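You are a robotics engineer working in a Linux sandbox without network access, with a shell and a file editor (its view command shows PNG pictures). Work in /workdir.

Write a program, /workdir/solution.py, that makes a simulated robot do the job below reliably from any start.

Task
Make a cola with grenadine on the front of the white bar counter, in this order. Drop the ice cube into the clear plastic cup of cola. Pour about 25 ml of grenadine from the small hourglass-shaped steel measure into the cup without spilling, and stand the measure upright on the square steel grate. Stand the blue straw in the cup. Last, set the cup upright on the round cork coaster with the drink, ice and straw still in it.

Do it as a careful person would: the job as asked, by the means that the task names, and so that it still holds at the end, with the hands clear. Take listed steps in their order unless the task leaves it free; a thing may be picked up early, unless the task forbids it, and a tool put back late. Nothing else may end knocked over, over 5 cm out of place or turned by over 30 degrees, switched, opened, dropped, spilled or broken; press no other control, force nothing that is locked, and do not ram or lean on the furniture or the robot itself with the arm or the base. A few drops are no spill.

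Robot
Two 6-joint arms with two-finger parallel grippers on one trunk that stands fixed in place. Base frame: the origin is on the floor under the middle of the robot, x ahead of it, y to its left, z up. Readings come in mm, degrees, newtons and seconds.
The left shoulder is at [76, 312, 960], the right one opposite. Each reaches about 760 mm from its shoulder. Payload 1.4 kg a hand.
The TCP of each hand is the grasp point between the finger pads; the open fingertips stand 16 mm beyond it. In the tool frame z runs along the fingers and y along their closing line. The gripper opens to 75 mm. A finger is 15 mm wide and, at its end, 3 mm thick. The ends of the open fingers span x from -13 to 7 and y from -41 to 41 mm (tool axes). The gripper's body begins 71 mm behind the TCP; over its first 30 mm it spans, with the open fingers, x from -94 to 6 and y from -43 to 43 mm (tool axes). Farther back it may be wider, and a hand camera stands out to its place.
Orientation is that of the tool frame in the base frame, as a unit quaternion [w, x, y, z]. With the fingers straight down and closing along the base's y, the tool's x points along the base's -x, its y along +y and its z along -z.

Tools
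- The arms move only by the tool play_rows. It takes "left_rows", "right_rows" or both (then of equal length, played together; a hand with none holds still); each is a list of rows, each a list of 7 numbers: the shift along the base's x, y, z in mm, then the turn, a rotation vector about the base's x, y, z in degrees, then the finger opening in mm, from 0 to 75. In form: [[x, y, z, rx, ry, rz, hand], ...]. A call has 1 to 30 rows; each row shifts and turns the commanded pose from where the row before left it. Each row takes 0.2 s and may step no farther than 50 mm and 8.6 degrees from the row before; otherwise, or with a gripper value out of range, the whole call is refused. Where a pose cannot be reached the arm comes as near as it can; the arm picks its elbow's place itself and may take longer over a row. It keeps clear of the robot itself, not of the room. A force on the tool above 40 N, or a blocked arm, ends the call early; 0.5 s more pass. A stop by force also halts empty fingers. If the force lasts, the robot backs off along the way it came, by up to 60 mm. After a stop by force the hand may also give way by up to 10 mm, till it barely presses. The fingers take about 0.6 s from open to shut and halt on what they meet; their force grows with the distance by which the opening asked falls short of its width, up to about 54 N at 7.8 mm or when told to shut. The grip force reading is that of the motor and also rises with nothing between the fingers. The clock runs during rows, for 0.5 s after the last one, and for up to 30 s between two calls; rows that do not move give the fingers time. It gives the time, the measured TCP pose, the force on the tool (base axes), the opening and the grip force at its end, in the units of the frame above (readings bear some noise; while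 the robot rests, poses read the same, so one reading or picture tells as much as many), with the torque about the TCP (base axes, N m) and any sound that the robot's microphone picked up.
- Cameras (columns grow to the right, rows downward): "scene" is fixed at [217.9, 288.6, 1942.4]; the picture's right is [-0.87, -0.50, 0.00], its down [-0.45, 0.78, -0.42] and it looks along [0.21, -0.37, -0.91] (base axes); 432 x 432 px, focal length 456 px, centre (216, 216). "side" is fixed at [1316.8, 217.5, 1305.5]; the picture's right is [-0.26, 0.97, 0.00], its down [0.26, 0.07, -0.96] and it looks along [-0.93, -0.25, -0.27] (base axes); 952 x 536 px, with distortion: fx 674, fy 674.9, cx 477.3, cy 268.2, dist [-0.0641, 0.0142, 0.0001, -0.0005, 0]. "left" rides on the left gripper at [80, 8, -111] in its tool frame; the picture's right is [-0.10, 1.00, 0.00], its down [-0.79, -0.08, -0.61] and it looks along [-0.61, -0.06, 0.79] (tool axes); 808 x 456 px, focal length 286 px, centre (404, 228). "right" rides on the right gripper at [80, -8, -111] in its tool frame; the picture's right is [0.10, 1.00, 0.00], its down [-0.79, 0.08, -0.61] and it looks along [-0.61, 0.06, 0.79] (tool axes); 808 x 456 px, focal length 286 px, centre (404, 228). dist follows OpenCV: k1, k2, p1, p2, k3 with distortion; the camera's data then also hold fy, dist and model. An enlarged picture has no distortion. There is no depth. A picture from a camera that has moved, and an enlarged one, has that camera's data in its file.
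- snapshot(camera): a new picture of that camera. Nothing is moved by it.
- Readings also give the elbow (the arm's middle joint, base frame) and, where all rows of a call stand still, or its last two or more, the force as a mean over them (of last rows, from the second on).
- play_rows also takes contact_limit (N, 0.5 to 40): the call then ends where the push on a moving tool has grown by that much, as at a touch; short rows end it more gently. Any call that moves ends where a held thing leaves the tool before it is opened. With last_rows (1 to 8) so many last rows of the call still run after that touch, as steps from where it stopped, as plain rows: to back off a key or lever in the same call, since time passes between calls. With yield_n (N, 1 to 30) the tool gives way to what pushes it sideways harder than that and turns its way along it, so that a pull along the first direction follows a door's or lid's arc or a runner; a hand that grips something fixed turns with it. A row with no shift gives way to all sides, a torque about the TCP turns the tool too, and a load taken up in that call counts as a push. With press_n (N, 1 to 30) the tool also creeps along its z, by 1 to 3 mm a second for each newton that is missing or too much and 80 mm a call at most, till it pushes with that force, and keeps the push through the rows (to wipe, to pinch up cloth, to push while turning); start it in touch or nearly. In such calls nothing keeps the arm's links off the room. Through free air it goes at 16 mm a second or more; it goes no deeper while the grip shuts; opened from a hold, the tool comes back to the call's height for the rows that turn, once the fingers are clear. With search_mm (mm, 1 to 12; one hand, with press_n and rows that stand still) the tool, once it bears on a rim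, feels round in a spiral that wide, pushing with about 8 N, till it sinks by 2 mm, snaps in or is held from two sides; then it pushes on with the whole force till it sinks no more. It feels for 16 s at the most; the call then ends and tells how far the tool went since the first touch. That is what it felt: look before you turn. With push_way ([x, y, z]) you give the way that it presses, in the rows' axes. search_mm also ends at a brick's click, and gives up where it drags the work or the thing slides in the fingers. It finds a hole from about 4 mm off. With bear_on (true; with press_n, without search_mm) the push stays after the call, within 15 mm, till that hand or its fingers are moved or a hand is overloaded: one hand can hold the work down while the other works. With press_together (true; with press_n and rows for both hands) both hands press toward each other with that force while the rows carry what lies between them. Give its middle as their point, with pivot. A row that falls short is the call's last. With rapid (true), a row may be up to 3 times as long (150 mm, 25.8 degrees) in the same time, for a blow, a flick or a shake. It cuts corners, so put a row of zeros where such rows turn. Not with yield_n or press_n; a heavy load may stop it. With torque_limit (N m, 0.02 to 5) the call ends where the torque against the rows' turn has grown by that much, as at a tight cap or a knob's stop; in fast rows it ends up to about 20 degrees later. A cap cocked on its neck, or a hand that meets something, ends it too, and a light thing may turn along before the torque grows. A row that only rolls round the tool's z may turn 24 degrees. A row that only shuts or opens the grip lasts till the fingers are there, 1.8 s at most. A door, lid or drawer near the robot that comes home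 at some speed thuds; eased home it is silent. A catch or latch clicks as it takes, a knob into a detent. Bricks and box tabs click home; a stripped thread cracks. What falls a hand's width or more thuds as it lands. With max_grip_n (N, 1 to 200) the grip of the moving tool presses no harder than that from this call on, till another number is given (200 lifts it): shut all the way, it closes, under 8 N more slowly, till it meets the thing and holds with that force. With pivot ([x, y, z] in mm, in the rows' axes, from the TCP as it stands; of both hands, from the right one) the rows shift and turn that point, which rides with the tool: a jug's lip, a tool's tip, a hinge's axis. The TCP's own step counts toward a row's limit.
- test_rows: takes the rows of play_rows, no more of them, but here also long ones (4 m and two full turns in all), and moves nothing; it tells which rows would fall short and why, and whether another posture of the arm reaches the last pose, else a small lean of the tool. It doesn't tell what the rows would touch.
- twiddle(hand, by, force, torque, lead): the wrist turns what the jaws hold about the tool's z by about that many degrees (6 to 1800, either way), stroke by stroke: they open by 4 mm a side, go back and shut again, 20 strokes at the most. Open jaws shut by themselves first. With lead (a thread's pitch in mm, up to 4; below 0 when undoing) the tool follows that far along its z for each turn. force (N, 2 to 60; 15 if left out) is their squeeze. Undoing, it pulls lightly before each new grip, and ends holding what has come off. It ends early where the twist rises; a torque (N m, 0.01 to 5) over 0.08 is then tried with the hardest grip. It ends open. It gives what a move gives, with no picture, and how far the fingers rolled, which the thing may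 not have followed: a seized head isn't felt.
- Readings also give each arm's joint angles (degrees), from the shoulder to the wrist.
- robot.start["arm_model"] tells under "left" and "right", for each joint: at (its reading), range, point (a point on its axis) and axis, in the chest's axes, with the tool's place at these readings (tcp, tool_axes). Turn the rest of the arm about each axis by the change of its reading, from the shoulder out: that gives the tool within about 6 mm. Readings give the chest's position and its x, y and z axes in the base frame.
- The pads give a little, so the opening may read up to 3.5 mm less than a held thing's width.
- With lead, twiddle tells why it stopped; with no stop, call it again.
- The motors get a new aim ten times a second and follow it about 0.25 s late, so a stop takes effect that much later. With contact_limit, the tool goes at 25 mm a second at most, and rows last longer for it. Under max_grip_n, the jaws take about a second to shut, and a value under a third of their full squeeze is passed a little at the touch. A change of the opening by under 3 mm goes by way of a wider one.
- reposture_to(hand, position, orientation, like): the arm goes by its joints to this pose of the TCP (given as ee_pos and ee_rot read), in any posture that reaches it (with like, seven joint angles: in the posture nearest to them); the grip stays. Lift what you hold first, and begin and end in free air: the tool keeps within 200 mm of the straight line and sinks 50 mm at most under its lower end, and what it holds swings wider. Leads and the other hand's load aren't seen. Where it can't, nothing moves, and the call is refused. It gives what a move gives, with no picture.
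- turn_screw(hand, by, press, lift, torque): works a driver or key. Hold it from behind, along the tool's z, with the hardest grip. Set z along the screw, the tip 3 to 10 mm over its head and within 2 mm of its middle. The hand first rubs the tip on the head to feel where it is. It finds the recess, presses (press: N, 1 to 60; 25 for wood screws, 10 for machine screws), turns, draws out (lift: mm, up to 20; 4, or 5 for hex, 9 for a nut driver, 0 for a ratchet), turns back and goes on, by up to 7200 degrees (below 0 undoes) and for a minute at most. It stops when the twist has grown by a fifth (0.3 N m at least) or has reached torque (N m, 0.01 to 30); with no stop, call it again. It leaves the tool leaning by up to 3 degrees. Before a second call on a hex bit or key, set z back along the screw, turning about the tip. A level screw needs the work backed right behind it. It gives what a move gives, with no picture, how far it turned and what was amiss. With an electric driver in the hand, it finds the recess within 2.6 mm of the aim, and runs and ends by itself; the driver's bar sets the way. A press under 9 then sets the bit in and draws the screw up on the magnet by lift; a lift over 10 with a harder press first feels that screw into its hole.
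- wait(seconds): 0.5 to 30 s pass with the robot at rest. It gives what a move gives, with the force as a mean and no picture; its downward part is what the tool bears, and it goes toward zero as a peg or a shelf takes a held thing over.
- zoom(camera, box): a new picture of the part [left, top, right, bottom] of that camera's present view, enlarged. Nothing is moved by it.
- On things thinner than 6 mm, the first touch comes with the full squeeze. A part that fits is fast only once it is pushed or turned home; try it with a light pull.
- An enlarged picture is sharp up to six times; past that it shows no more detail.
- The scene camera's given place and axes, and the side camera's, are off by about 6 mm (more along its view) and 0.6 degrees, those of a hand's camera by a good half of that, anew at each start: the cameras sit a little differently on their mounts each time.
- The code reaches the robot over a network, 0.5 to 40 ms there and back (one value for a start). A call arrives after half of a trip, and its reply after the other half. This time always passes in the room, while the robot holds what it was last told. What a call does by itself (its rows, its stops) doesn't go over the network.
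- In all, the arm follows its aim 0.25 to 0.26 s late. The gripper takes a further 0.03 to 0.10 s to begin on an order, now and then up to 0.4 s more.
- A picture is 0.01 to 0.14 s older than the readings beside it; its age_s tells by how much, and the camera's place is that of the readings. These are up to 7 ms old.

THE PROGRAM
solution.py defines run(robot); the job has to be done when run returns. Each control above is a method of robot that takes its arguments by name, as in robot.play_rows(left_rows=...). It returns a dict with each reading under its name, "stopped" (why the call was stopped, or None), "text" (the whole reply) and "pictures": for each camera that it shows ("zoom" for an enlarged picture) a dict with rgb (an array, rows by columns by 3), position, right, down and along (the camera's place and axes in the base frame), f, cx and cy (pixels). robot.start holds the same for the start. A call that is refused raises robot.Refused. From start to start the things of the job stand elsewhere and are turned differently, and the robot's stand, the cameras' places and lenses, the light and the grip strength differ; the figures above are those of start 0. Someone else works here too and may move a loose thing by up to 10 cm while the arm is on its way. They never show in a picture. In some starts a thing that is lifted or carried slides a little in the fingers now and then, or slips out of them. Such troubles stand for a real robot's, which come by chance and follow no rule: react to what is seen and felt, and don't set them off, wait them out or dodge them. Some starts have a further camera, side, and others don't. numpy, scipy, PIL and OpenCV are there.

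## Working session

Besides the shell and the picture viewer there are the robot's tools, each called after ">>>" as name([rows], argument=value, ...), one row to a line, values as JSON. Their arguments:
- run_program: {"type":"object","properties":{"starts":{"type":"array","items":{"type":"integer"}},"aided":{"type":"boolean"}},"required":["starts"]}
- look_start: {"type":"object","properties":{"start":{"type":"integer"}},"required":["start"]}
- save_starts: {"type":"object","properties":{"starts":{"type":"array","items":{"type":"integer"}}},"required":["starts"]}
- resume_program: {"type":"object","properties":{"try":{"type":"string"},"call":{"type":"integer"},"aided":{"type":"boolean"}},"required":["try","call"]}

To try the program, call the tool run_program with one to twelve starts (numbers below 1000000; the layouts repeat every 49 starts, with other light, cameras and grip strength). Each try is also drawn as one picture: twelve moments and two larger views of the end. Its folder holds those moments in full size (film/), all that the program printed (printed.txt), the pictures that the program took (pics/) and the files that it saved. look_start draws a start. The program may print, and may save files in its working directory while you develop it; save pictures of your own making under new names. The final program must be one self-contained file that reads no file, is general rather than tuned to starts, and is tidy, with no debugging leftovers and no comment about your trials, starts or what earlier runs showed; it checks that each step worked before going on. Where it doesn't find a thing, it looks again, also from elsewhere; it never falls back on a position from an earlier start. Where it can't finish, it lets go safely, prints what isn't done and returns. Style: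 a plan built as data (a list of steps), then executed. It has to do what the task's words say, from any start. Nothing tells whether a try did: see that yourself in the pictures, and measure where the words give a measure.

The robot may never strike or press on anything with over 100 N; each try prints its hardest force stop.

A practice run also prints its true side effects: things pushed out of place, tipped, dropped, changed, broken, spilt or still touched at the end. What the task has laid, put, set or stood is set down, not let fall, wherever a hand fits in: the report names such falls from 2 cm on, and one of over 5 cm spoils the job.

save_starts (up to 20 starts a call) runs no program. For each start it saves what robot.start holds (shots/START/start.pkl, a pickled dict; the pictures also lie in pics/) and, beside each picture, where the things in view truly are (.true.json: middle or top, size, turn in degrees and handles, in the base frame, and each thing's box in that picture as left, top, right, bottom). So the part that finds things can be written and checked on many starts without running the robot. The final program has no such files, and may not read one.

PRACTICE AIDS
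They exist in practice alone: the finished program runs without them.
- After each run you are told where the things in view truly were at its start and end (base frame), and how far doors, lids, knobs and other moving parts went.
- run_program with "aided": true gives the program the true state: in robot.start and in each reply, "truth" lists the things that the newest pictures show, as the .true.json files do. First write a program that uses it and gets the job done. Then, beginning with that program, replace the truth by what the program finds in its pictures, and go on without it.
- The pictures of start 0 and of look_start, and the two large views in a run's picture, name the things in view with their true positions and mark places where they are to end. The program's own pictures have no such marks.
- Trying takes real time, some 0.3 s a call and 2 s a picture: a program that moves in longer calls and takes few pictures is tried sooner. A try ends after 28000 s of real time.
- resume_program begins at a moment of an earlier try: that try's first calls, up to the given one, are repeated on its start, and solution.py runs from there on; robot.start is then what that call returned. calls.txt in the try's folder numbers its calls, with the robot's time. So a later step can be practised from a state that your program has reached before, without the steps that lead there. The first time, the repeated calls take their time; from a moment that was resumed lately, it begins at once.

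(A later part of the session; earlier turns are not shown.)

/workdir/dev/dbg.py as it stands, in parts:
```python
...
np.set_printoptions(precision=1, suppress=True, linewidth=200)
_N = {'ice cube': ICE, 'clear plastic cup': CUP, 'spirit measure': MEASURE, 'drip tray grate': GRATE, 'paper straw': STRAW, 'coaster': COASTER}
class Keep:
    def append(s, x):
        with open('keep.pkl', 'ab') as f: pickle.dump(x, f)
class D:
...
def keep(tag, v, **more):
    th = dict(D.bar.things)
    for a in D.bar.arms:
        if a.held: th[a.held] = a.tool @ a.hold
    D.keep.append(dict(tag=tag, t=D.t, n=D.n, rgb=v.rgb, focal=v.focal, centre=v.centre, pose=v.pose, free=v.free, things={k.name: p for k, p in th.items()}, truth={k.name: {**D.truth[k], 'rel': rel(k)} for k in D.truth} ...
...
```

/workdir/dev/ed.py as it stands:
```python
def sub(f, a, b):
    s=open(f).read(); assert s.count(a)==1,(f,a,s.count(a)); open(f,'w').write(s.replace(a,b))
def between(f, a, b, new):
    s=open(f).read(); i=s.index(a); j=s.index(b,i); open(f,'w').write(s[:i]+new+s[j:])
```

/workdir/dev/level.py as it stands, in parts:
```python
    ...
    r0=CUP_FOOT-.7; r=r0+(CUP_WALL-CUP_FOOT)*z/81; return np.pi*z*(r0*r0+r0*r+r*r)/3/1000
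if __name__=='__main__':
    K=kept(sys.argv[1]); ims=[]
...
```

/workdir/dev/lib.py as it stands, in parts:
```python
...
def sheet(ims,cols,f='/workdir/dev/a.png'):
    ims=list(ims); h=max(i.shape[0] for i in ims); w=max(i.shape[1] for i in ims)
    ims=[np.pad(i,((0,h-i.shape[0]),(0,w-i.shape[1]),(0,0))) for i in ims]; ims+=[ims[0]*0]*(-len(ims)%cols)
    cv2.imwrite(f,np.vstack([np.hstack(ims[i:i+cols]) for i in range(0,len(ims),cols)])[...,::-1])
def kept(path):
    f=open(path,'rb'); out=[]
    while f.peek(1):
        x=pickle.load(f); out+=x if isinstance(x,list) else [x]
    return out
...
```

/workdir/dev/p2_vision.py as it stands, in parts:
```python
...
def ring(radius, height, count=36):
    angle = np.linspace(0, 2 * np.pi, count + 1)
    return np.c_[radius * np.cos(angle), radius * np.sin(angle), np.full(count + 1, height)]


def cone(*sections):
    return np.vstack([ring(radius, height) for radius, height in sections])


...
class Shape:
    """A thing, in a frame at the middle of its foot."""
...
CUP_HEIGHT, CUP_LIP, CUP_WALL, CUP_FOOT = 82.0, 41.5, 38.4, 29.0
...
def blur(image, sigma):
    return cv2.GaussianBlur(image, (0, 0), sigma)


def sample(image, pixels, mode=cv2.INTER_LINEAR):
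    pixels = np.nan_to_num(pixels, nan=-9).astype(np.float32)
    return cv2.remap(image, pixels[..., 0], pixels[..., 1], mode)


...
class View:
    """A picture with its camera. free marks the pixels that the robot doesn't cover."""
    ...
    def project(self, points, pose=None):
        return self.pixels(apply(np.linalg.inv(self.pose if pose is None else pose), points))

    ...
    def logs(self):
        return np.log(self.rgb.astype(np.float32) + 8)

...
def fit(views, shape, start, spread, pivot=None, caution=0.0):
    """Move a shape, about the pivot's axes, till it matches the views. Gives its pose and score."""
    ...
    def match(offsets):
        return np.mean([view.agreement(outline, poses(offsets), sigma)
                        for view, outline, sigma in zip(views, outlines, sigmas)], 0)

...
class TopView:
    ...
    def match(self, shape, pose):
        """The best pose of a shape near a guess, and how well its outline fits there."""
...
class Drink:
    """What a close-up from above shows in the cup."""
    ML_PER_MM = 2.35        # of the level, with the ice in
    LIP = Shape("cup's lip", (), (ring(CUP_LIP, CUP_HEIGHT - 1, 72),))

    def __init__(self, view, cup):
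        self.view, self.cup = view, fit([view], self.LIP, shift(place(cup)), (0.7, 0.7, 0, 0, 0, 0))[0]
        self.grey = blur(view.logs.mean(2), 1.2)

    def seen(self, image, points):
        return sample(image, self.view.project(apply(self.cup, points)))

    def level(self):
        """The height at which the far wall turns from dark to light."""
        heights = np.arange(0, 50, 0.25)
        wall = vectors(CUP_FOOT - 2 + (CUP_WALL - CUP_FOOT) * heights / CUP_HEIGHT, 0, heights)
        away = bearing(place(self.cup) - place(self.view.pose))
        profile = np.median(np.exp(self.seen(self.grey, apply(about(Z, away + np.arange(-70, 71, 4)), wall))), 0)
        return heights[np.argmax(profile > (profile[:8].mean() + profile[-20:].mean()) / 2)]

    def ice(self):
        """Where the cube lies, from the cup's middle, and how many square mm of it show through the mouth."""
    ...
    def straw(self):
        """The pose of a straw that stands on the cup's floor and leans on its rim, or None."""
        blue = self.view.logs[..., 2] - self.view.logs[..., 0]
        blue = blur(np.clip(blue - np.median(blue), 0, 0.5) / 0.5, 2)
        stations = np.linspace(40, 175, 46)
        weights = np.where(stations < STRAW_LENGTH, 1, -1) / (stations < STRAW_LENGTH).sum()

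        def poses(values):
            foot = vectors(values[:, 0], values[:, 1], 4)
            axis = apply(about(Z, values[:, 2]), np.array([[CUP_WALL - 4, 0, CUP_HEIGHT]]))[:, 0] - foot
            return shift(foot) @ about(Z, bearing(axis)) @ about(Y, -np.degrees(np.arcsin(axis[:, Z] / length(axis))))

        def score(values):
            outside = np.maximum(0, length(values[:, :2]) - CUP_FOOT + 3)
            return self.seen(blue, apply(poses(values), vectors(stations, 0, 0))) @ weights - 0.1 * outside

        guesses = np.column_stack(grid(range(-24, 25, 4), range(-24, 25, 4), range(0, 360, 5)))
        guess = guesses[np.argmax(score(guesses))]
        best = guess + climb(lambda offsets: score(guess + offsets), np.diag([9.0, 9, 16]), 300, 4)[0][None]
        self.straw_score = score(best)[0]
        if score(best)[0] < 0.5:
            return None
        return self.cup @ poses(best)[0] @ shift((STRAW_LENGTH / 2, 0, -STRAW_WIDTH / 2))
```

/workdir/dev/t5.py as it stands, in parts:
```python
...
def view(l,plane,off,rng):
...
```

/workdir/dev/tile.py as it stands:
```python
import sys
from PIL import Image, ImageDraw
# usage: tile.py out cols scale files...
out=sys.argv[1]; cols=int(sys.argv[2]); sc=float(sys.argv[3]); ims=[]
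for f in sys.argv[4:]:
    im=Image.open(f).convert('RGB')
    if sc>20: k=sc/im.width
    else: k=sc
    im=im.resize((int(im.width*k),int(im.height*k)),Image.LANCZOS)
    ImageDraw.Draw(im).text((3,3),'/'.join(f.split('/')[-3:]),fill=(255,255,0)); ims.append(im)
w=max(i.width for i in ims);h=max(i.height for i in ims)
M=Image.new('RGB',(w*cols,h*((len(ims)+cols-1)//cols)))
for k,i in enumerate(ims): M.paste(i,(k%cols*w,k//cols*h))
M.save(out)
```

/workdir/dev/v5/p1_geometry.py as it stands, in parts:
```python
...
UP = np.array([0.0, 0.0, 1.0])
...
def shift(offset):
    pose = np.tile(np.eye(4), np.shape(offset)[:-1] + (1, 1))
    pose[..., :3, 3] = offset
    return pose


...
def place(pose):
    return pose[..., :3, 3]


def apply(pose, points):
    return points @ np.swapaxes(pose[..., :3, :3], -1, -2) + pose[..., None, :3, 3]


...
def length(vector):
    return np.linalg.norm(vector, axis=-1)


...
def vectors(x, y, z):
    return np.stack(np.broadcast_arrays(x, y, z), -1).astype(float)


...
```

View /workdir/a.png

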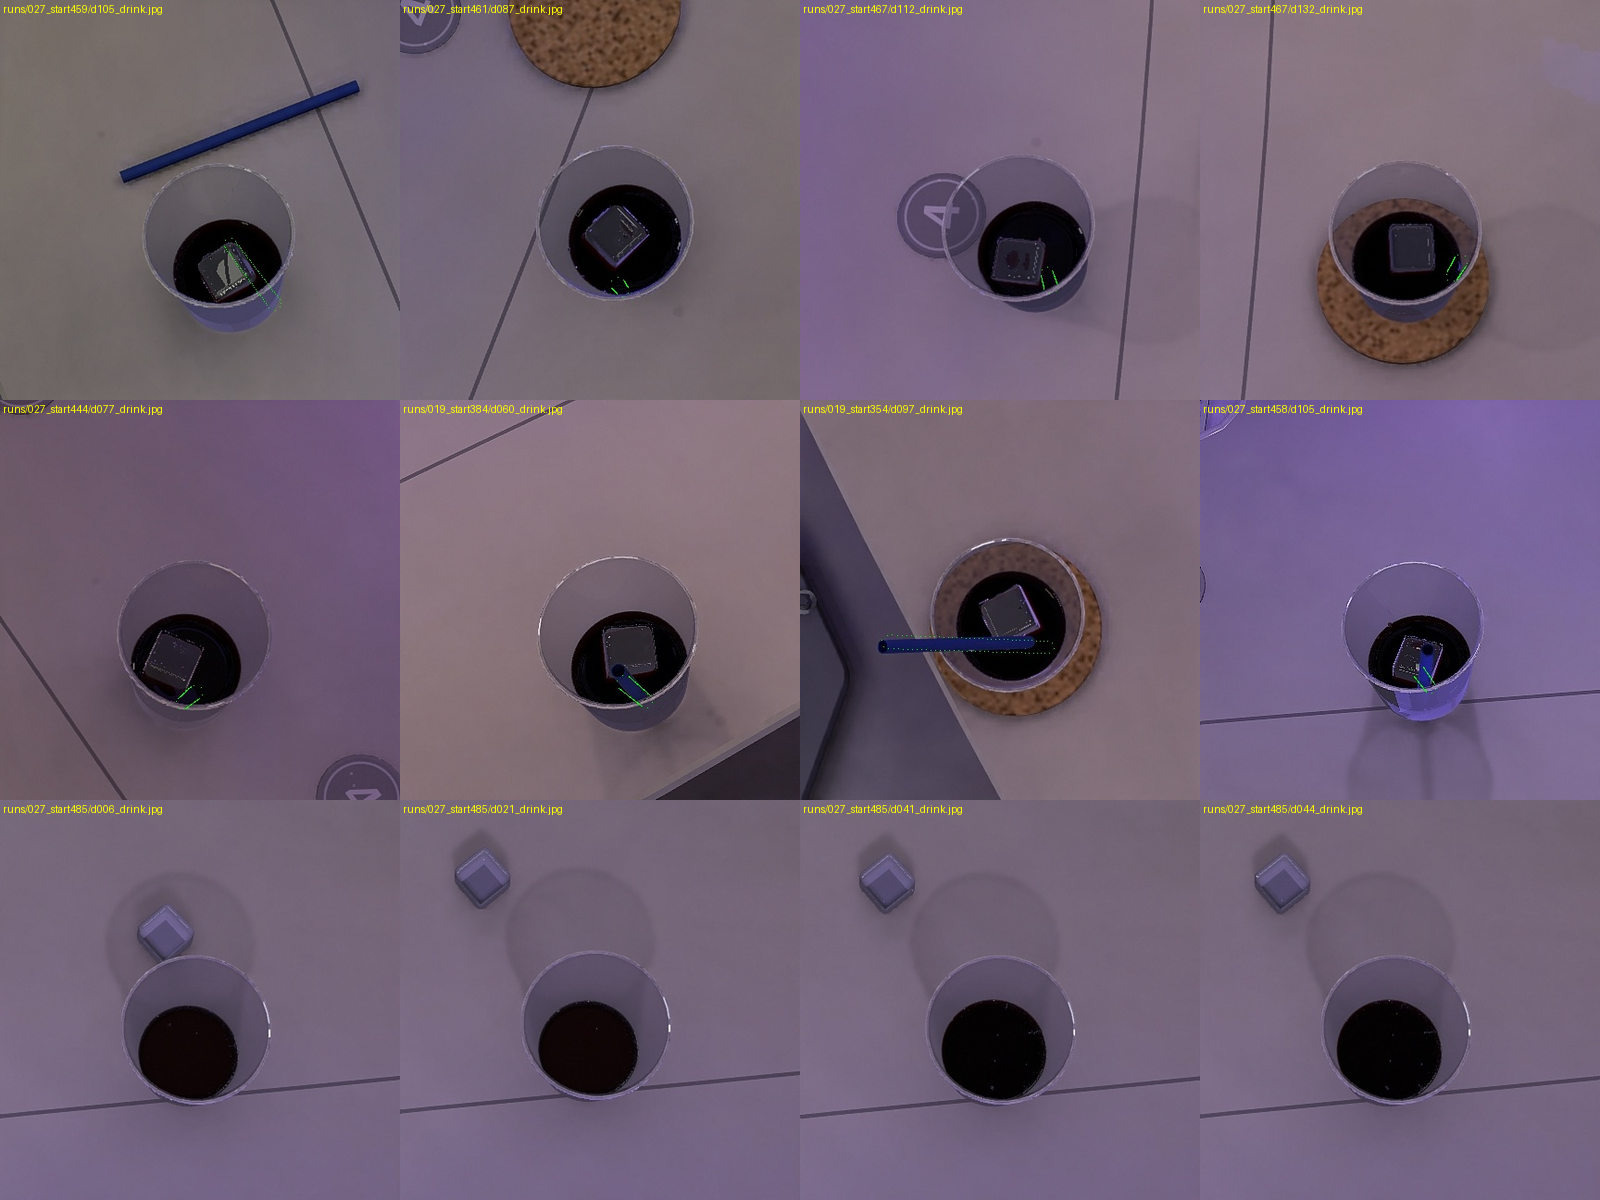

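```bash
cd /workdir/dev; cat > t48.py <<'E'
from lib import *
out=[]
for d in sorted(glob.glob('/workdir/runs/01[6-9]*')+glob.glob('/workdir/runs/02[67]*')):
    try: ks=kept(d+'/keep.pkl')
    except Exception as e: print(d,e); continue
    for k in ks:
        if k['tag']!='scene' or 'cup' not in k['things'] or 'cup' not in k['truth']: continue
        v=View(dict(rgb=k['rgb'],f=k['focal'],cx=k['centre'][0]+.5,cy=k['centre'][1]+.5),k['pose'])
        px=v.project(apply(k['things']['cup'],cone((CUP_LIP,0),(75,135))))
        if px.min()<0 or px.max()>432 or np.ptp(px,axis=0).max()<270 : continue
        if length((px.min(0)+px.max(0))/2-216)>12: continue
        out.append(dict(d=d.split('/')[-1],**k))
pickle.dump(out,open('drinks.pkl','wb')); print(len(out))
E
python t48.py; ls -la drinks.pkl
```

```text
291
-rw-r--r-- 1 agent agent 217997937 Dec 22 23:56 drinks.pkl
```

```bash
cd /workdir/dev; cat > t49.py <<'E'
from lib import *
ds=pickle.load(open('drinks.pkl','rb'))
def mk(k):
    v=View(dict(rgb=k['rgb'],f=k['focal'],cx=k['centre'][0]+.5,cy=k['centre'][1]+.5),k['pose']); v.free=k['free']; return v
def inside(k,n):
    t=k['truth']; return n in t and length(np.subtract(t[n]['centre'],t['cup']['centre'])[:2])<45 and t[n]['centre'][2]>912
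if __name__=='__main__':
  rows=[]
  for k in ds:
    if not inside(k,'straw'): continue
    v=mk(k); D=Drink(v,k['things']['cup']); p=D.straw()
    if p is None: print(k['d'],'none'); continue
    pts=apply(p,vectors(np.linspace(20,70,10),0,3.5)); c=np.median(sample(v.rgb,v.project(pts)[None])[0],0)
    bg=np.median(v.rgb.reshape(-1,3),0)
    rows.append((*c,*bg)); 
  rows=np.array(rows); L=np.log(rows+8)
  print(len(rows)); 
  for name,x in dict(r=rows[:,0],g=rows[:,1],b=rows[:,2],br=L[:,2]-L[:,0],bg=L[:,2]-L[:,1],gr=L[:,1]-L[:,0],bbr=L[:,5]-L[:,3],bgr=L[:,4]-L[:,3],bbg=L[:,5]-L[:,4],rel=(rows[:,2]-rows[:,0])/rows[:,3:].mean(1),relg=(rows[:,2]-rows[:,1])/rows[:,3:].mean(1)).items(): print(name,np.percentile(x,[0,5,25,50,75,95,100]))
E
python t49.py
```

```text
95
r [  8.5   15.    18.    20.5   23.    29.15 110.  ]
g [ 7.5  20.35 26.   28.5  31.   36.   96.  ]
b [ 33.5  68.   75.   82.   91.  116.6 130.5]
br [-0.05  0.95  1.08  1.18  1.24  1.34  1.4 ]
bg [0.07 0.74 0.84 0.93 1.02 1.14 1.19]
gr [-0.13  0.1   0.21  0.24  0.27  0.31  0.34]
bbr [-0.26 -0.19 -0.1  -0.05  0.04  0.12  0.2 ]
bgr [-0.21 -0.2  -0.16 -0.14 -0.12 -0.09 -0.06]
bbg [-0.1  -0.05  0.05  0.1   0.17  0.29  0.36]
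rel [-0.06  0.37  0.5   0.57  0.62  0.72  0.83]
relg [0.08 0.34 0.43 0.5  0.55 0.66 0.79]
```

```bash
cd /workdir/dev; python - <<'E'
from ed import *
sub('p2_vision.py','''        blue = self.view.logs[..., 2] - self.view.logs[..., 0]
        blue = blur(np.clip(blue - np.median(blue), 0, 0.5) / 0.5, 2)
''','''        blue = np.log(self.view.rgb + np.float32(20)) @ np.float32([-2, 1, 1])
        blue = blur(np.clip((blue - np.median(blue) - 0.45) / 0.35, 0, 1), 2)
''')
E
cat > t50.py <<'E'
from t49 import *
res=[]
for i,k in enumerate(ds):
    v=mk(k); D=Drink(v,k['things']['cup']); p=D.straw(); t=inside(k,'straw')
    e=length(apply(p,UP[None]*3.5)[0]-k['truth']['straw']['rel']) if p is not None and t else -1
    res.append((i,t,D.straw_score,e))
res=np.array(res); P=res[res[:,1]>0]; N=res[res[:,1]==0]
print('pos',P[np.argsort(P[:,2])][:8]); print('neg',N[np.argsort(-N[:,2])][:8]); print('err',P[np.argsort(-P[:,3])][:8], np.median(P[:,3]))
for i in [*P[np.argsort(P[:,2])][:4,0],*N[np.argsort(-N[:,2])][:4,0]]: print(int(i),ds[int(i)]['d'],ds[int(i)]['n'])
sheet([ds[int(i)]['rgb'] for i in [*P[np.argsort(P[:,2])][:4,0],*N[np.argsort(-N[:,2])][:4,0]]],4,'/workdir/a.png')
E
rm -f /workdir/a.png; python t50.py
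```

```text
pos [[151.     1.     0.48  -1.  ]
 [232.     1.     0.9    7.22]
 [233.     1.     0.9    7.23]
 [ 11.     1.     0.9    1.34]
 [ 23.     1.     0.91  10.43]
 [102.     1.     0.91   7.7 ]
 [101.     1.     0.91   7.75]
 [185.     1.     0.92   2.3 ]]
neg [[270.     0.     0.24  -1.  ]
 [  8.     0.     0.16  -1.  ]
 [250.     0.     0.14  -1.  ]
 [240.     0.     0.13  -1.  ]
 [241.     0.     0.13  -1.  ]
 [150.     0.     0.1   -1.  ]
 [247.     0.     0.09  -1.  ]
 [173.     0.     0.09  -1.  ]]
err [[ 23.     1.     0.91  10.43]
 [101.     1.     0.91   7.75]
 [102.     1.     0.91   7.7 ]
 [233.     1.     0.9    7.23]
 [232.     1.     0.9    7.22]
 [157.     1.     0.97   7.17]
 [ 81.     1.     0.96   6.69]
 [ 45.     1.     0.97   6.52]] 3.6745887828824477
151 026_start407 72
232 027_start458 103
233 027_start458 106
11 017_start250 75
270 027_start467 130
8 017_start250 36
250 027_start461 105
240 027_start459 103
```

View /workdir/a.png

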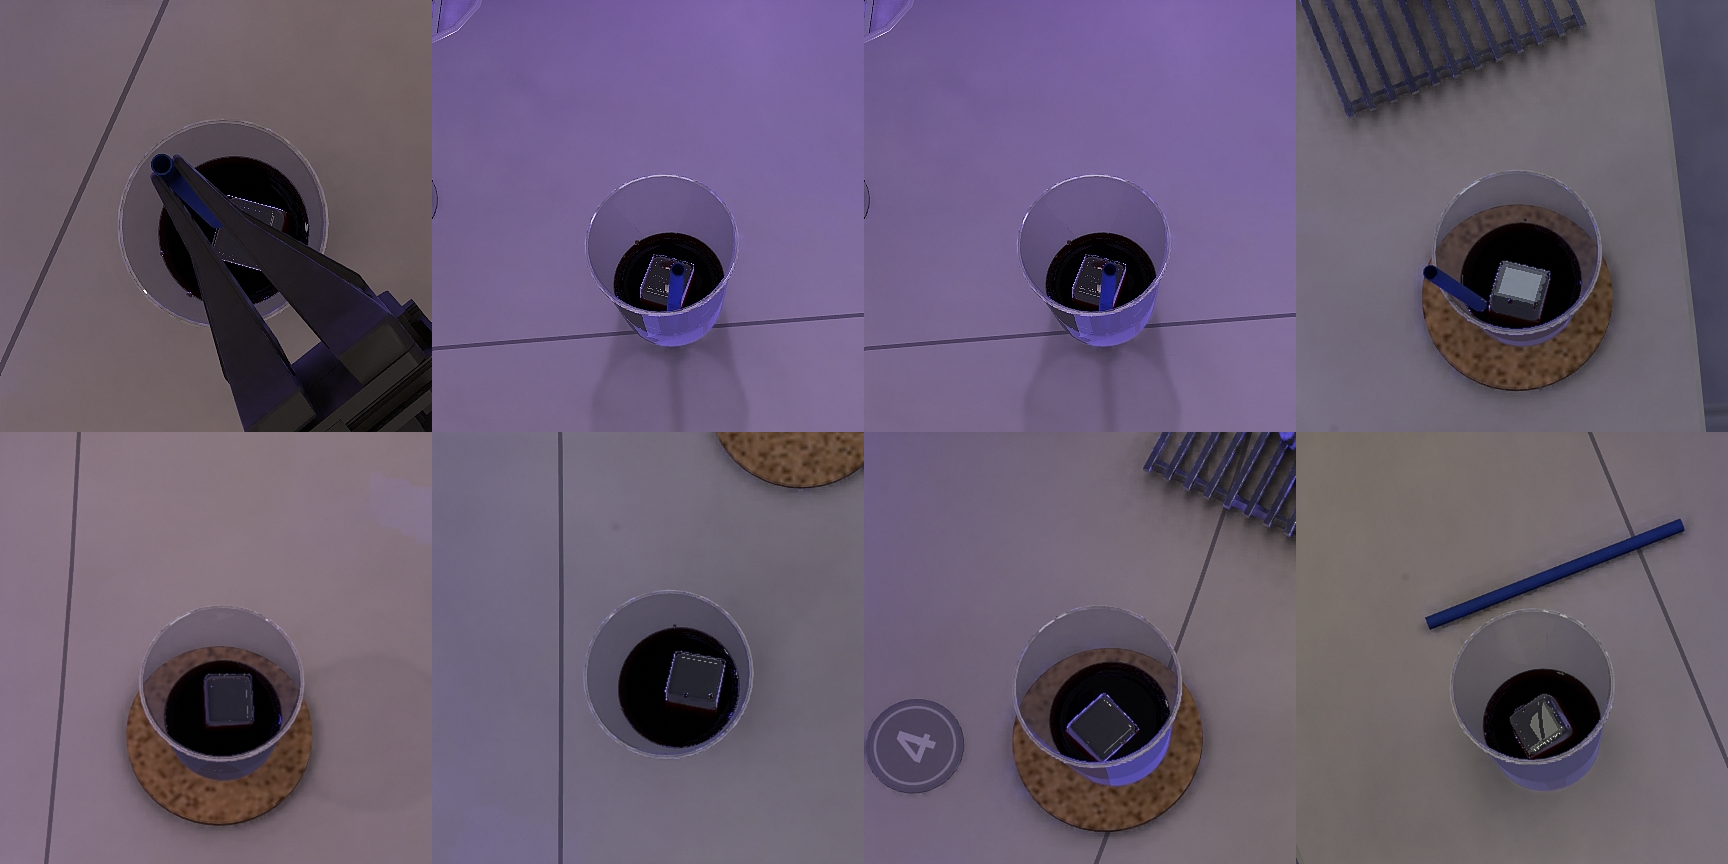

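```bash
cd /workdir/dev; cat > t51.py <<'E'
from t49 import *
import collections
poured={}
for d in set(k['d'] for k in ds):
    L=[l for l in open(f'/workdir/runs/{d}/log.txt') if '] pour measure' in l]
    poured[d]=float(L[0][1:L[0].index(']')]) if L else 1e9
def phase(k): return ('poured' if k['t']>poured[k['d']] else 'ice') if inside(k,'ice cube') else 'cola' if k['t']<poured[k['d']] else 'other'
use=[k for k in ds if not inside(k,'straw') and k['free'].mean()>0.97 and k['truth']['cup']['centre'][2]<944]
def test(name,make):
    R=collections.defaultdict(list); by=collections.defaultdict(dict)
    for k in use:
        D=make(mk(k),k['things']['cup']); l=D.level(); R[phase(k)].append(l); by[k['d']].setdefault(phase(k),l)
    rise=[b['poured']-b['ice'] for b in by.values() if 'poured' in b and 'ice' in b]; ri=[b['ice']-b['cola'] for b in by.values() if 'cola' in b and 'ice' in b]
    print(name,{p:(len(x),round(np.mean(x),1),round(np.std(x),2)) for p,x in R.items()},'rise',np.percentile(rise,[0,10,50,90,100]),'sd %.2f'%np.std(rise),'ice',np.percentile(ri,[0,10,50,90,100]),flush=True)
if __name__=='__main__':
  a=[(Drink(mk(k),k['things']['cup']).ice()[1],phase(k),k['d']) for k in use]
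  for p in ('cola','ice','poured','other'): print(p,np.percentile([x[0] for x in a if x[1]==p],[0,5,25,50,100]))
  test('now',Drink)
  def variant(lines,spread):
    S=Shape('lip',(),lines)
    def make(v,cup):
        D=Drink.__new__(Drink); D.view=v; D.cup=fit([v],S,shift(place(cup)),(spread,spread,0,0,0,0))[0]; D.grey=blur(v.logs.mean(2),1.2); return D
    return make
  for ro,ri in ((41.5,39),(41.5,38.4),(41,39),(42,39.5)):
    test(f'two {ro} {ri}',variant((ring(ro,81,72),ring(ri,81,72)),1.5))
  for r in (41,42,39): test(f'one {r}',variant((ring(r,81,72),),1.5))
E
python t51.py
```

```text
cola [-569.   -567.12 -521.   -354.65  -42.  ]
ice [488.42 511.14 586.91 600.11 609.  ]
poured [544.27 571.44 595.47 603.4  609.  ]
other [-521.   -520.4  -518.   -518.   -509.89]
now {'cola': (53, np.float64(14.2), np.float64(1.37)), 'ice': (40, np.float64(18.7), np.float64(0.99)), 'poured': (91, np.float64(29.8), np.float64(3.4)), 'other': (5, np.float64(26.8), np.float64(0.91))} rise [-18.5   10.75  11.38  12.12  14.75] sd 5.14 ice [2.   3.5  4.5  5.58 6.25]
two 41.5 39 {'cola': (53, np.float64(13.2), np.float64(1.01)), 'ice': (40, np.float64(18.0), np.float64(0.87)), 'poured': (91, np.float64(29.0), np.float64(3.19)), 'other': (5, np.float64(23.2), np.float64(0.2))} rise [-17.25  10.62  11.25  11.75  12.25] sd 4.71 ice [3.75 4.25 4.75 5.5  6.  ]
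two 41.5 38.4 {'cola': (53, np.float64(13.0), np.float64(1.56)), 'ice': (40, np.float64(17.7), np.float64(1.08)), 'poured': (91, np.float64(28.6), np.float64(3.2)), 'other': (5, np.float64(22.2), np.float64(0.22))} rise [-16.5   10.25  11.25  12.    12.25] sd 4.59 ice [-0.75  3.92  4.75  5.5   6.5 ]
two 41 39 {'cola': (53, np.float64(12.6), np.float64(1.24)), 'ice': (40, np.float64(17.4), np.float64(1.07)), 'poured': (91, np.float64(28.5), np.float64(3.19)), 'other': (5, np.float64(22.4), np.float64(0.12))} rise [-16.25  10.62  11.5   12.    13.5 ] sd 4.61 ice [2.75 3.92 4.75 5.25 6.75]
two 42 39.5 {'cola': (53, np.float64(13.6), np.float64(0.84)), 'ice': (40, np.float64(18.3), np.float64(0.79)), 'poured': (91, np.float64(29.3), np.float64(3.24)), 'other': (5, np.float64(25.0), np.float64(0.16))} rise [-18.    10.75  11.25  11.88  12.5 ] sd 4.85 ice [3.   4.   4.75 5.58 6.  ]
one 41 {'cola': (53, np.float64(15.1), np.float64(2.04)), 'ice': (40, np.float64(19.5), np.float64(2.08)), 'poured': (91, np.float64(31.0), np.float64(3.78)), 'other': (5, np.float64(24.9), np.float64(1.52))} rise [-20.    10.62  11.5   12.5   15.  ] sd 5.28 ice [1.25 2.53 4.5  5.58 8.5 ]
one 42 {'cola': (53, np.float64(13.8), np.float64(1.11)), 'ice': (40, np.float64(18.5), np.float64(1.41)), 'poured': (91, np.float64(29.6), np.float64(3.48)), 'other': (5, np.float64(25.3), np.float64(0.19))} rise [-18.    10.75  11.25  12.    12.75] sd 4.85 ice [ 1.    3.92  4.75  5.33 12.25]
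one 39 {'cola': (53, np.float64(12.7), np.float64(0.84)), 'ice': (40, np.float64(17.6), np.float64(0.86)), 'poured': (91, np.float64(28.5), np.float64(3.13)), 'other': (5, np.float64(23.0), np.float64(0.19))} rise [-16.5   10.62  11.25  11.75  12.5 ] sd 4.59 ice [3.5  4.25 4.75 5.5  6.  ]
```

```bash
cd /workdir/dev; python - <<'E'
from ed import *
sub('p2_vision.py','''(ring(CUP_LIP, CUP_HEIGHT - 1, 72),))''','''tuple(ring(CUP_LIP + edge, CUP_HEIGHT - 1, 72) for edge in (0.5, -2)))''')
sub('p2_vision.py','(0.7, 0.7, 0, 0, 0, 0)','(1.5, 1.5, 0, 0, 0, 0)')
E
cat > t52.py <<'E'
from t51 import *
R=[]
for k in use:
    D=Drink(mk(k),k['things']['cup']); R.append((D.level(),phase(k),k))
ims=[]
for p,m in (('cola',13.6),('ice',18.3),('poured',29.6)):
    X=sorted([r for r in R if r[1]==p],key=lambda r:-abs(r[0]-m))[:4]
    for l,_,k in X:
        print(p,l,k['d'],k['n']); im=k['rgb'].copy(); cv2.putText(im,f"{p} {l} {k['d']}",(5,20),0,.6,(255,255,0)); ims.append(im)
sheet(ims,4,'/workdir/a.png')
E
rm -f /workdir/a.png; python t52.py
```

```text
cola 15.75 017_start278 0
cola 15.5 027_start463 18
cola 15.25 019_start356 4
cola 15.25 027_start463 0
ice 20.5 017_start278 31
ice 16.25 027_start444 36
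ice 20.0 019_start356 20
ice 19.75 027_start463 38
poured 0.0 027_start467 90
poured 32.25 017_start278 51
poured 32.25 027_start463 66
poured 32.0 027_start463 58
```

View /workdir/a.png

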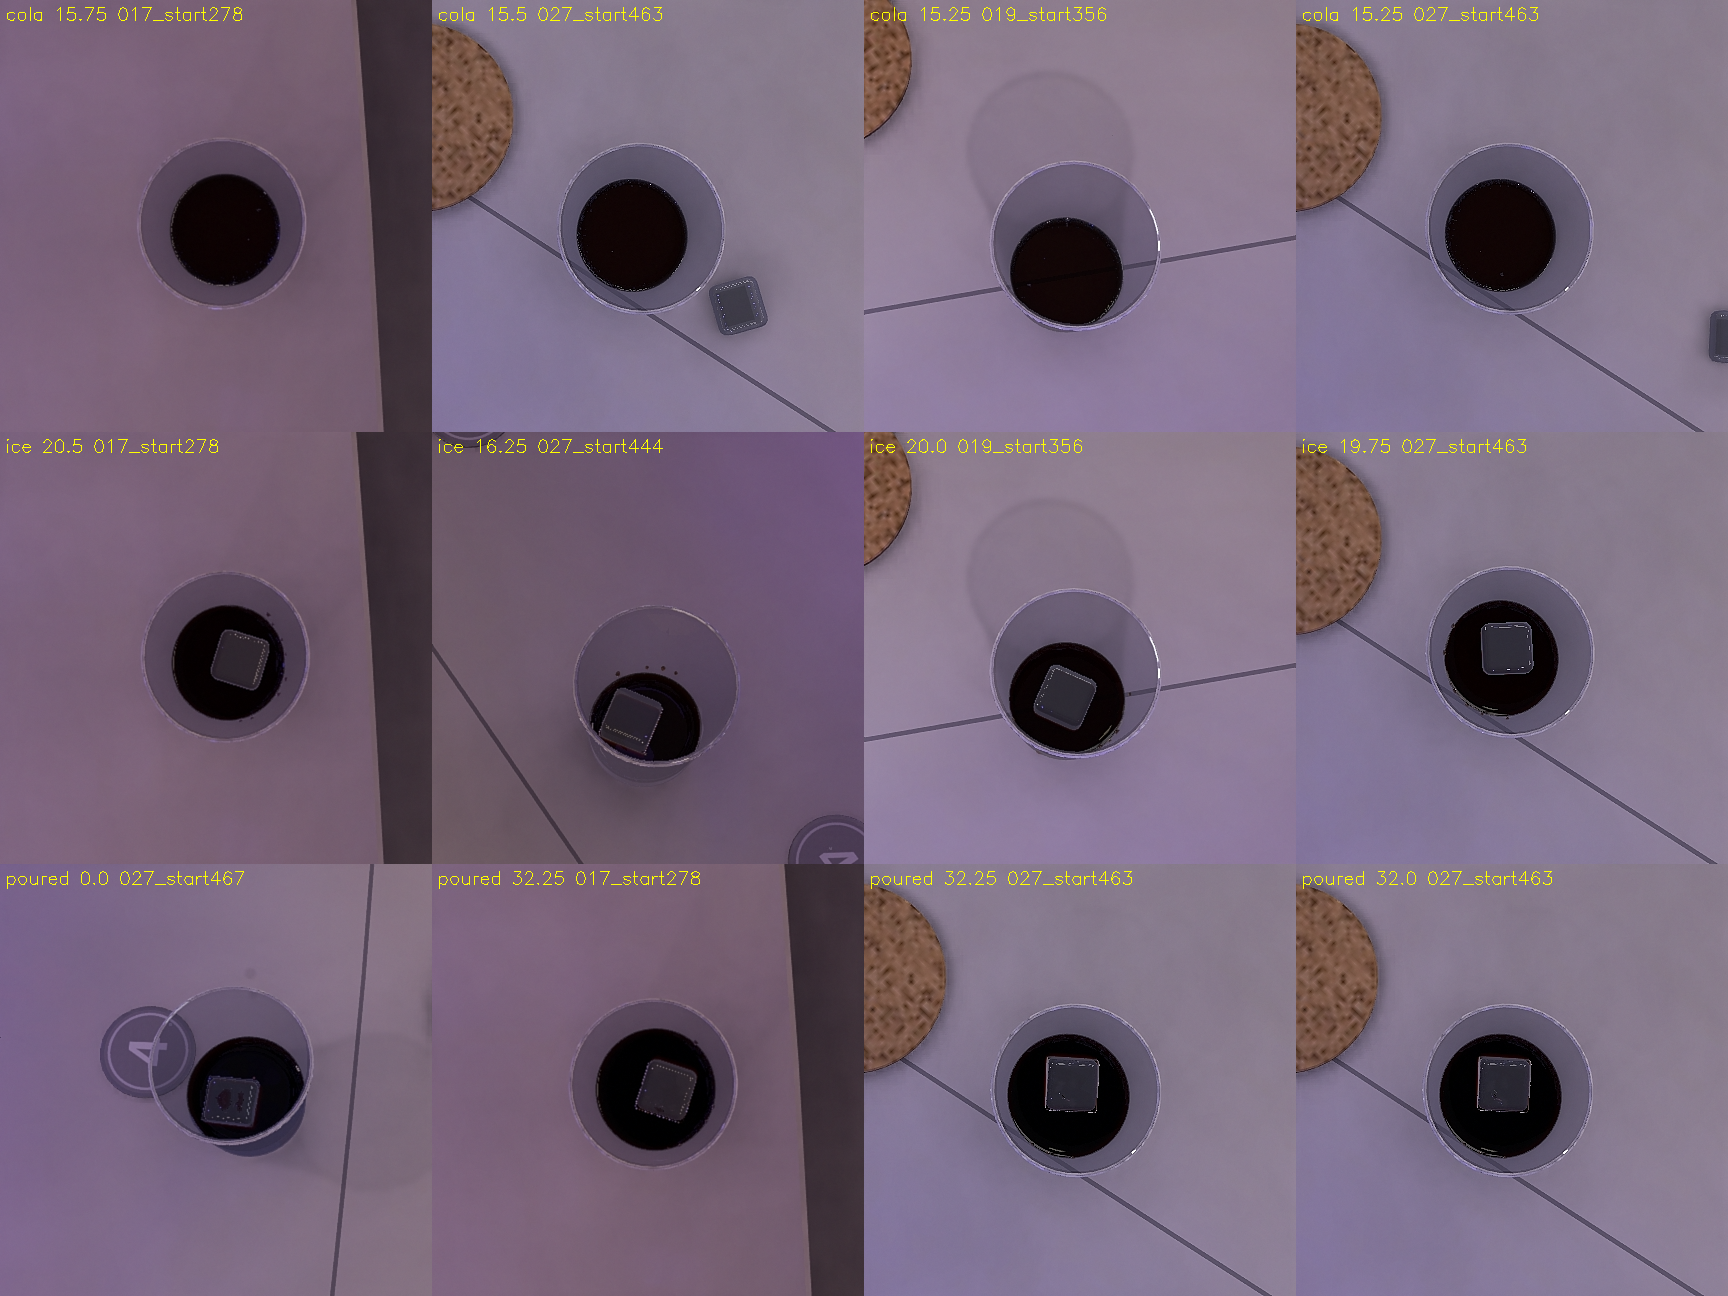

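```bash
cd /workdir; python dev/level.py runs/027_start485/keep.pkl side_cup 2>&1 | tail -6; grep -h "\] held hand" runs/01[6-9]*/log.txt runs/02[67]*/log.txt | python -c "
import sys,re,numpy as np
np.set_printoptions(precision=2,suppress=True,linewidth=200)
R={}
for l in sys.stdin:
    m=re.match(r'\[\d+\] held hand (\S+) \[(.*?)\] (\w+) est-true \[(.*?)\] tilt (\d+)/(\d+)',l)
    if not m: continue
    R.setdefault(m[3],[]).append([float(m[1]),*map(float,m[2].split()),*map(float,m[4].split()),int(m[5]),int(m[6])])
for k,a in R.items():
    a=np.array(a); print(k,len(a),'score',np.percentile(a[:,0],[0,2,10,50,100]))
    sh=np.linalg.norm(a[:,1:4],axis=1); tu=np.linalg.norm(a[:,4:7],axis=1); e=np.linalg.norm(a[:,7:10],axis=1)
    print(' shift',np.percentile(sh,[50,90,98,100]),'turn',np.percentile(tu,[50,90,98,100]),'err',np.percentile(e,[50,90,98,100]))
    print(a[np.argsort(a[:,0])][:8]); print(a[np.argsort(-sh)][:5]); print(a[np.argsort(-e)][:5])
"
```

```text
19 side_cup fit 0.73 [(32.8, 2.4, 94.1), (10.3, 1.9, 27.0)]
38 side_cup fit 0.74 [(42.8, 2.5, 127.7), (19.8, 1.8, 54.0)]
70 side_cup fit 0.66 [(42.8, 2.8, 127.7), (21.2, 2.8, 58.1)]
85 side_cup fit 0.56 [(20.1, 2.9, 54.9), (33.5, 1.1, 96.4)]
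measure 122 score [0.18 0.33 0.46 0.53 0.64]
 shift [ 2.07  4.57 21.91 42.64] turn [ 1.23  3.43 14.9  34.24] err [ 2.9   5.98 12.86 28.88]
[[  0.18   0.8  -29.2    0.2  -20.4    1.     0.2   -2.2  -21.    19.7   21.     3.  ]
 [  0.25 -10.6   41.1    4.1   34.     4.    -0.5  -10.6   14.5   18.1   34.     3.  ]
 [  0.29  -0.6    1.   -18.6    1.3   -6.    -0.   -10.6   -2.3    2.1    4.     3.  ]
 [  0.39 -24.     3.3    1.7    4.3   20.8    1.1  -12.7   -4.5   -4.4   21.    11.  ]
 [  0.42  -0.4   -2.5   -0.8   -1.7    0.2    0.    -3.4   -1.3   -2.2    2.     2.  ]
 [  0.43   2.8    0.5   -0.3    0.    -0.7    0.     1.5   -1.1   -0.2    1.     2.  ]
 [  0.44  -2.4   -3.2   -0.9   -2.4    1.7    0.    -1.7   -4.6   -0.3    1.     0.  ]
 [  0.44  -3.2   -0.8   -1.7   -0.8    1.8    0.    -0.8   -1.1   -0.2    2.     1.  ]]
[[  0.25 -10.6   41.1    4.1   34.     4.    -0.5  -10.6   14.5   18.1   34.     3.  ]
 [  0.18   0.8  -29.2    0.2  -20.4    1.     0.2   -2.2  -21.    19.7   21.     3.  ]
 [  0.39 -24.     3.3    1.7    4.3   20.8    1.1  -12.7   -4.5   -4.4   21.    11.  ]
 [  0.29  -0.6    1.   -18.6    1.3   -6.    -0.   -10.6   -2.3    2.1    4.     3.  ]
 [  0.46   5.2    4.5   -0.1    2.9   -2.2    6.3    4.3    0.2   -0.8    4.     6.  ]]
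[[  0.18   0.8  -29.2    0.2  -20.4    1.     0.2   -2.2  -21.    19.7   21.     3.  ]
 [  0.25 -10.6   41.1    4.1   34.     4.    -0.5  -10.6   14.5   18.1   34.     3.  ]
 [  0.39 -24.     3.3    1.7    4.3   20.8    1.1  -12.7   -4.5   -4.4   21.    11.  ]
 [  0.29  -0.6    1.   -18.6    1.3   -6.    -0.   -10.6   -2.3    2.1    4.     3.  ]
 [  0.56   2.1    0.7    0.2    0.4   -2.1    0.     5.1   -6.7    1.7    0.     2.  ]]
cup 72 score [0.45 0.5  0.59 0.69 0.81]
 shift [4.82 7.24 8.63 9.21] turn [ 1.42  3.02  3.81 11.95] err [ 3.72  6.45 14.4  18.75]
[[ 0.45  2.7  -2.3   3.1  -0.7  -2.2   0.   -0.3   1.8  -0.1   1.    1.  ]
 [ 0.49  3.5  -6.7  -1.7  -2.4   0.5   0.    6.2  -3.7  -1.8   2.    2.  ]
 [ 0.51  4.6  -1.2   2.   -1.   -1.    0.    3.8   0.4  -0.5   2.    3.  ]
 [ 0.53  2.3  -3.6   0.7  -2.8   0.4   0.1   3.6   3.   -1.4   3.    1.  ]
 [ 0.56  6.5  -1.1  -2.3   0.   -0.7   0.   -0.4  -4.7   0.1   1.    2.  ]
 [ 0.58  0.1   0.4  -0.1   0.1   0.4  -0.5   8.2   1.6  -0.9   1.    1.  ]
 [ 0.58  2.   -3.3   3.   -1.1  -1.3   0.    4.    4.3   3.1   2.    3.  ]
 [ 0.59  4.5   1.3   1.1  -0.1   1.2  -0.    1.6   2.   -0.6   2.    2.  ]]
[[ 0.7   9.1  -1.2  -0.7   1.7  -2.5  -0.1  -1.   -2.8  -0.    1.    2.  ]
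 [ 0.69  9.    0.3   0.1   1.6  -2.3  -0.   -0.4  -3.   -0.6   3.    4.  ]
 [ 0.67  6.8   4.4   0.2   0.7  -0.4  -0.    4.7   1.6  -1.    1.    1.  ]
 [ 0.64  3.1  -7.1   2.1  -3.2  -1.3   0.    4.5   0.7   3.3   1.    1.  ]
 [ 0.75  5.8  -4.9   2.   -2.4  -2.    0.    5.    2.8   0.7   3.    4.  ]]
[[ 0.64  0.7   1.1  -0.5   0.8   0.5   0.   14.8   8.9  -7.3   2.    9.  ]
 [ 0.69  3.    0.   -6.6  -5.    8.3  -7.   14.9   9.1  -6.8  10.    2.  ]
 [ 0.58  0.1   0.4  -0.1   0.1   0.4  -0.5   8.2   1.6  -0.9   1.    1.  ]
 [ 0.66  6.3  -0.3   0.7  -1.6  -1.4  -2.9   5.9   5.3   0.6   3.    3.  ]
 [ 0.75  4.9   3.3  -0.    1.8  -1.5   3.1   6.9  -3.5   0.7   2.    3.  ]]
```

```bash
cd /workdir; grep -v "settle\|CHECK" runs/027_start467/log.txt | cut -c1-200 | sed -n '/pick measure/,/== pour/p'
```

```text
[202] pick measure right pitch 23 [ 7.3  0.  64.3]
[209] sight 0.43 chi 5.3 [ 0.5 -0.2  0.5]
[209] fit scene 0.78 [0.2 0.  0.  0.  0.  0. ] measure est-true [-3.4 -0.5  0. ] tilt 0/0 pic [79]
[209] fit hand 0.30 [-6.4 -0.9  0.   0.   0.   0. ] measure est-true [-9.7 -1.4  0. ] tilt 0/0 pic [80]
[211] sight 0.46 chi 3.1 [0.3 0.3 0.3]
[211] fit scene 0.82 [ 0.3 -0.1  0.   0.   0.   0. ] measure est-true [-3.9 -0.4  0. ] tilt 0/0 pic [81]
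[211] fit hand 0.36 [-4.8 -1.1  0.   0.   0.   0. ] measure est-true [-8.8 -1.5  0. ] tilt 0/0 pic [82]
[216] grip 0 right 40.5 tcp [ 675.5 -194.6  965.7] shifted [ 0.1 -0.1  1. ] q [ 10.  36.  84. -10.  90.  -1.]
[219] sight 0.44 chi 2.3 [ 1.1 -0.6 -0.1]
[219] held hand 0.29 [ -0.6   1.  -18.6   1.3  -6.   -0. ] measure est-true [-10.6  -2.3   2.1] tilt 4/3 pic [84]
[219] picked call 187 measure est-true [-5.4 -2.3 20.8] tilt 2/3
[225] sight 0.55 chi 2.3 [-0.1 -0.  -0.2]
[225] held hand 0.25 [-10.6  41.1   4.1  34.    4.   -0.5] measure est-true [-10.6  14.5  18.1] tilt 34/3 pic [86]
[225] fit scene 0.71 [-0.1 -0.7  0.   0.   0.   0. ] cup est-true [-3.6 -1.4 -0.5] tilt 0/0 pic [87]
[225] fit hand 0.34 [1.8 3.9 0.  0.  0.  0. ] cup est-true [-1.8  2.4 -0.5] tilt 0/0 pic [88]
[225] brought measure est-true [-2.7 -2.  21.7] tilt 1/3 cost 11.8
[230]   MOVED cup [  5. -20.   1.] tilt 2 hands [781, 123] call 192
[235]   MOVED cup [ 1. -3. -1.] tilt 0 hands [800, 117] call 193
[235] pour measure est-true [-6.7 17.  11.3] tilt 68/65 40.3
[256] fit scene 0.21 [-3.1  3.4  0.   0.   0.   0. ] cup est-true [-11.3  26.7  -0.5] tilt 0/0 pic [91]
[256] SETBACK the cup is not where it was
[256] mosaic
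[256] find 0.87 coaster est-true [-3.5 -3.5  0. ] tilt 0/0
[256] find 0.68 cup est-true [-4.4 -0.2 -0.5] tilt 0/0
[256] find 0.70 grate est-true [-3.6  1.9  0. ] tilt 0/0
[256] find 0.96 straw est-true [-3.3  2.2 -0.5] tilt 90/90
[256] fit scene 0.74 [ 0.6 -0.8  0.   0.   0.   0. ] cup est-true [-3.8 -1.  -0.5] tilt 0/0 pic [93]
[256] level 30.5 pic 94
[256] == pour the grenadine into the cup True real 527
```

```bash
cd /workdir; grep -H "held hand 0.[123]" runs/01[6-9]*/log.txt runs/02[67]*/log.txt | cut -c1-170; rm -f a.png; ls runs/027_start467/d08*; python dev/tile.py a.png 2 808 runs/027_start467/d082* runs/027_start467/d083* runs/027_start467/d084* runs/027_start467/d085* runs/027_start467/d086* runs/027_start467/d089*
```

```text
runs/017_start283/log.txt:[263] held hand 0.39 [-24.    3.3   1.7   4.3  20.8   1.1] measure est-true [-12.7  -4.5  -4.4] tilt 21/11 pic [60]
runs/027_start467/log.txt:[219] held hand 0.29 [ -0.6   1.  -18.6   1.3  -6.   -0. ] measure est-true [-10.6  -2.3   2.1] tilt 4/3 pic [84]
runs/027_start467/log.txt:[225] held hand 0.25 [-10.6  41.1   4.1  34.    4.   -0.5] measure est-true [-10.6  14.5  18.1] tilt 34/3 pic [86]
runs/027_start467/log.txt:[263] held hand 0.18 [  0.8 -29.2   0.2 -20.4   1.    0.2] measure est-true [ -2.2 -21.   19.7] tilt 21/3 pic [96]
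runs/027_start467/d080_fit.jpg
runs/027_start467/d081_fit.jpg
runs/027_start467/d082_fit.jpg
runs/027_start467/d083_side_pre.jpg
runs/027_start467/d084_fit.jpg
runs/027_start467/d085_side_held.jpg
runs/027_start467/d086_fit.jpg
runs/027_start467/d087_fit.jpg
runs/027_start467/d088_fit.jpg
runs/027_start467/d089_side_pour.jpg
```

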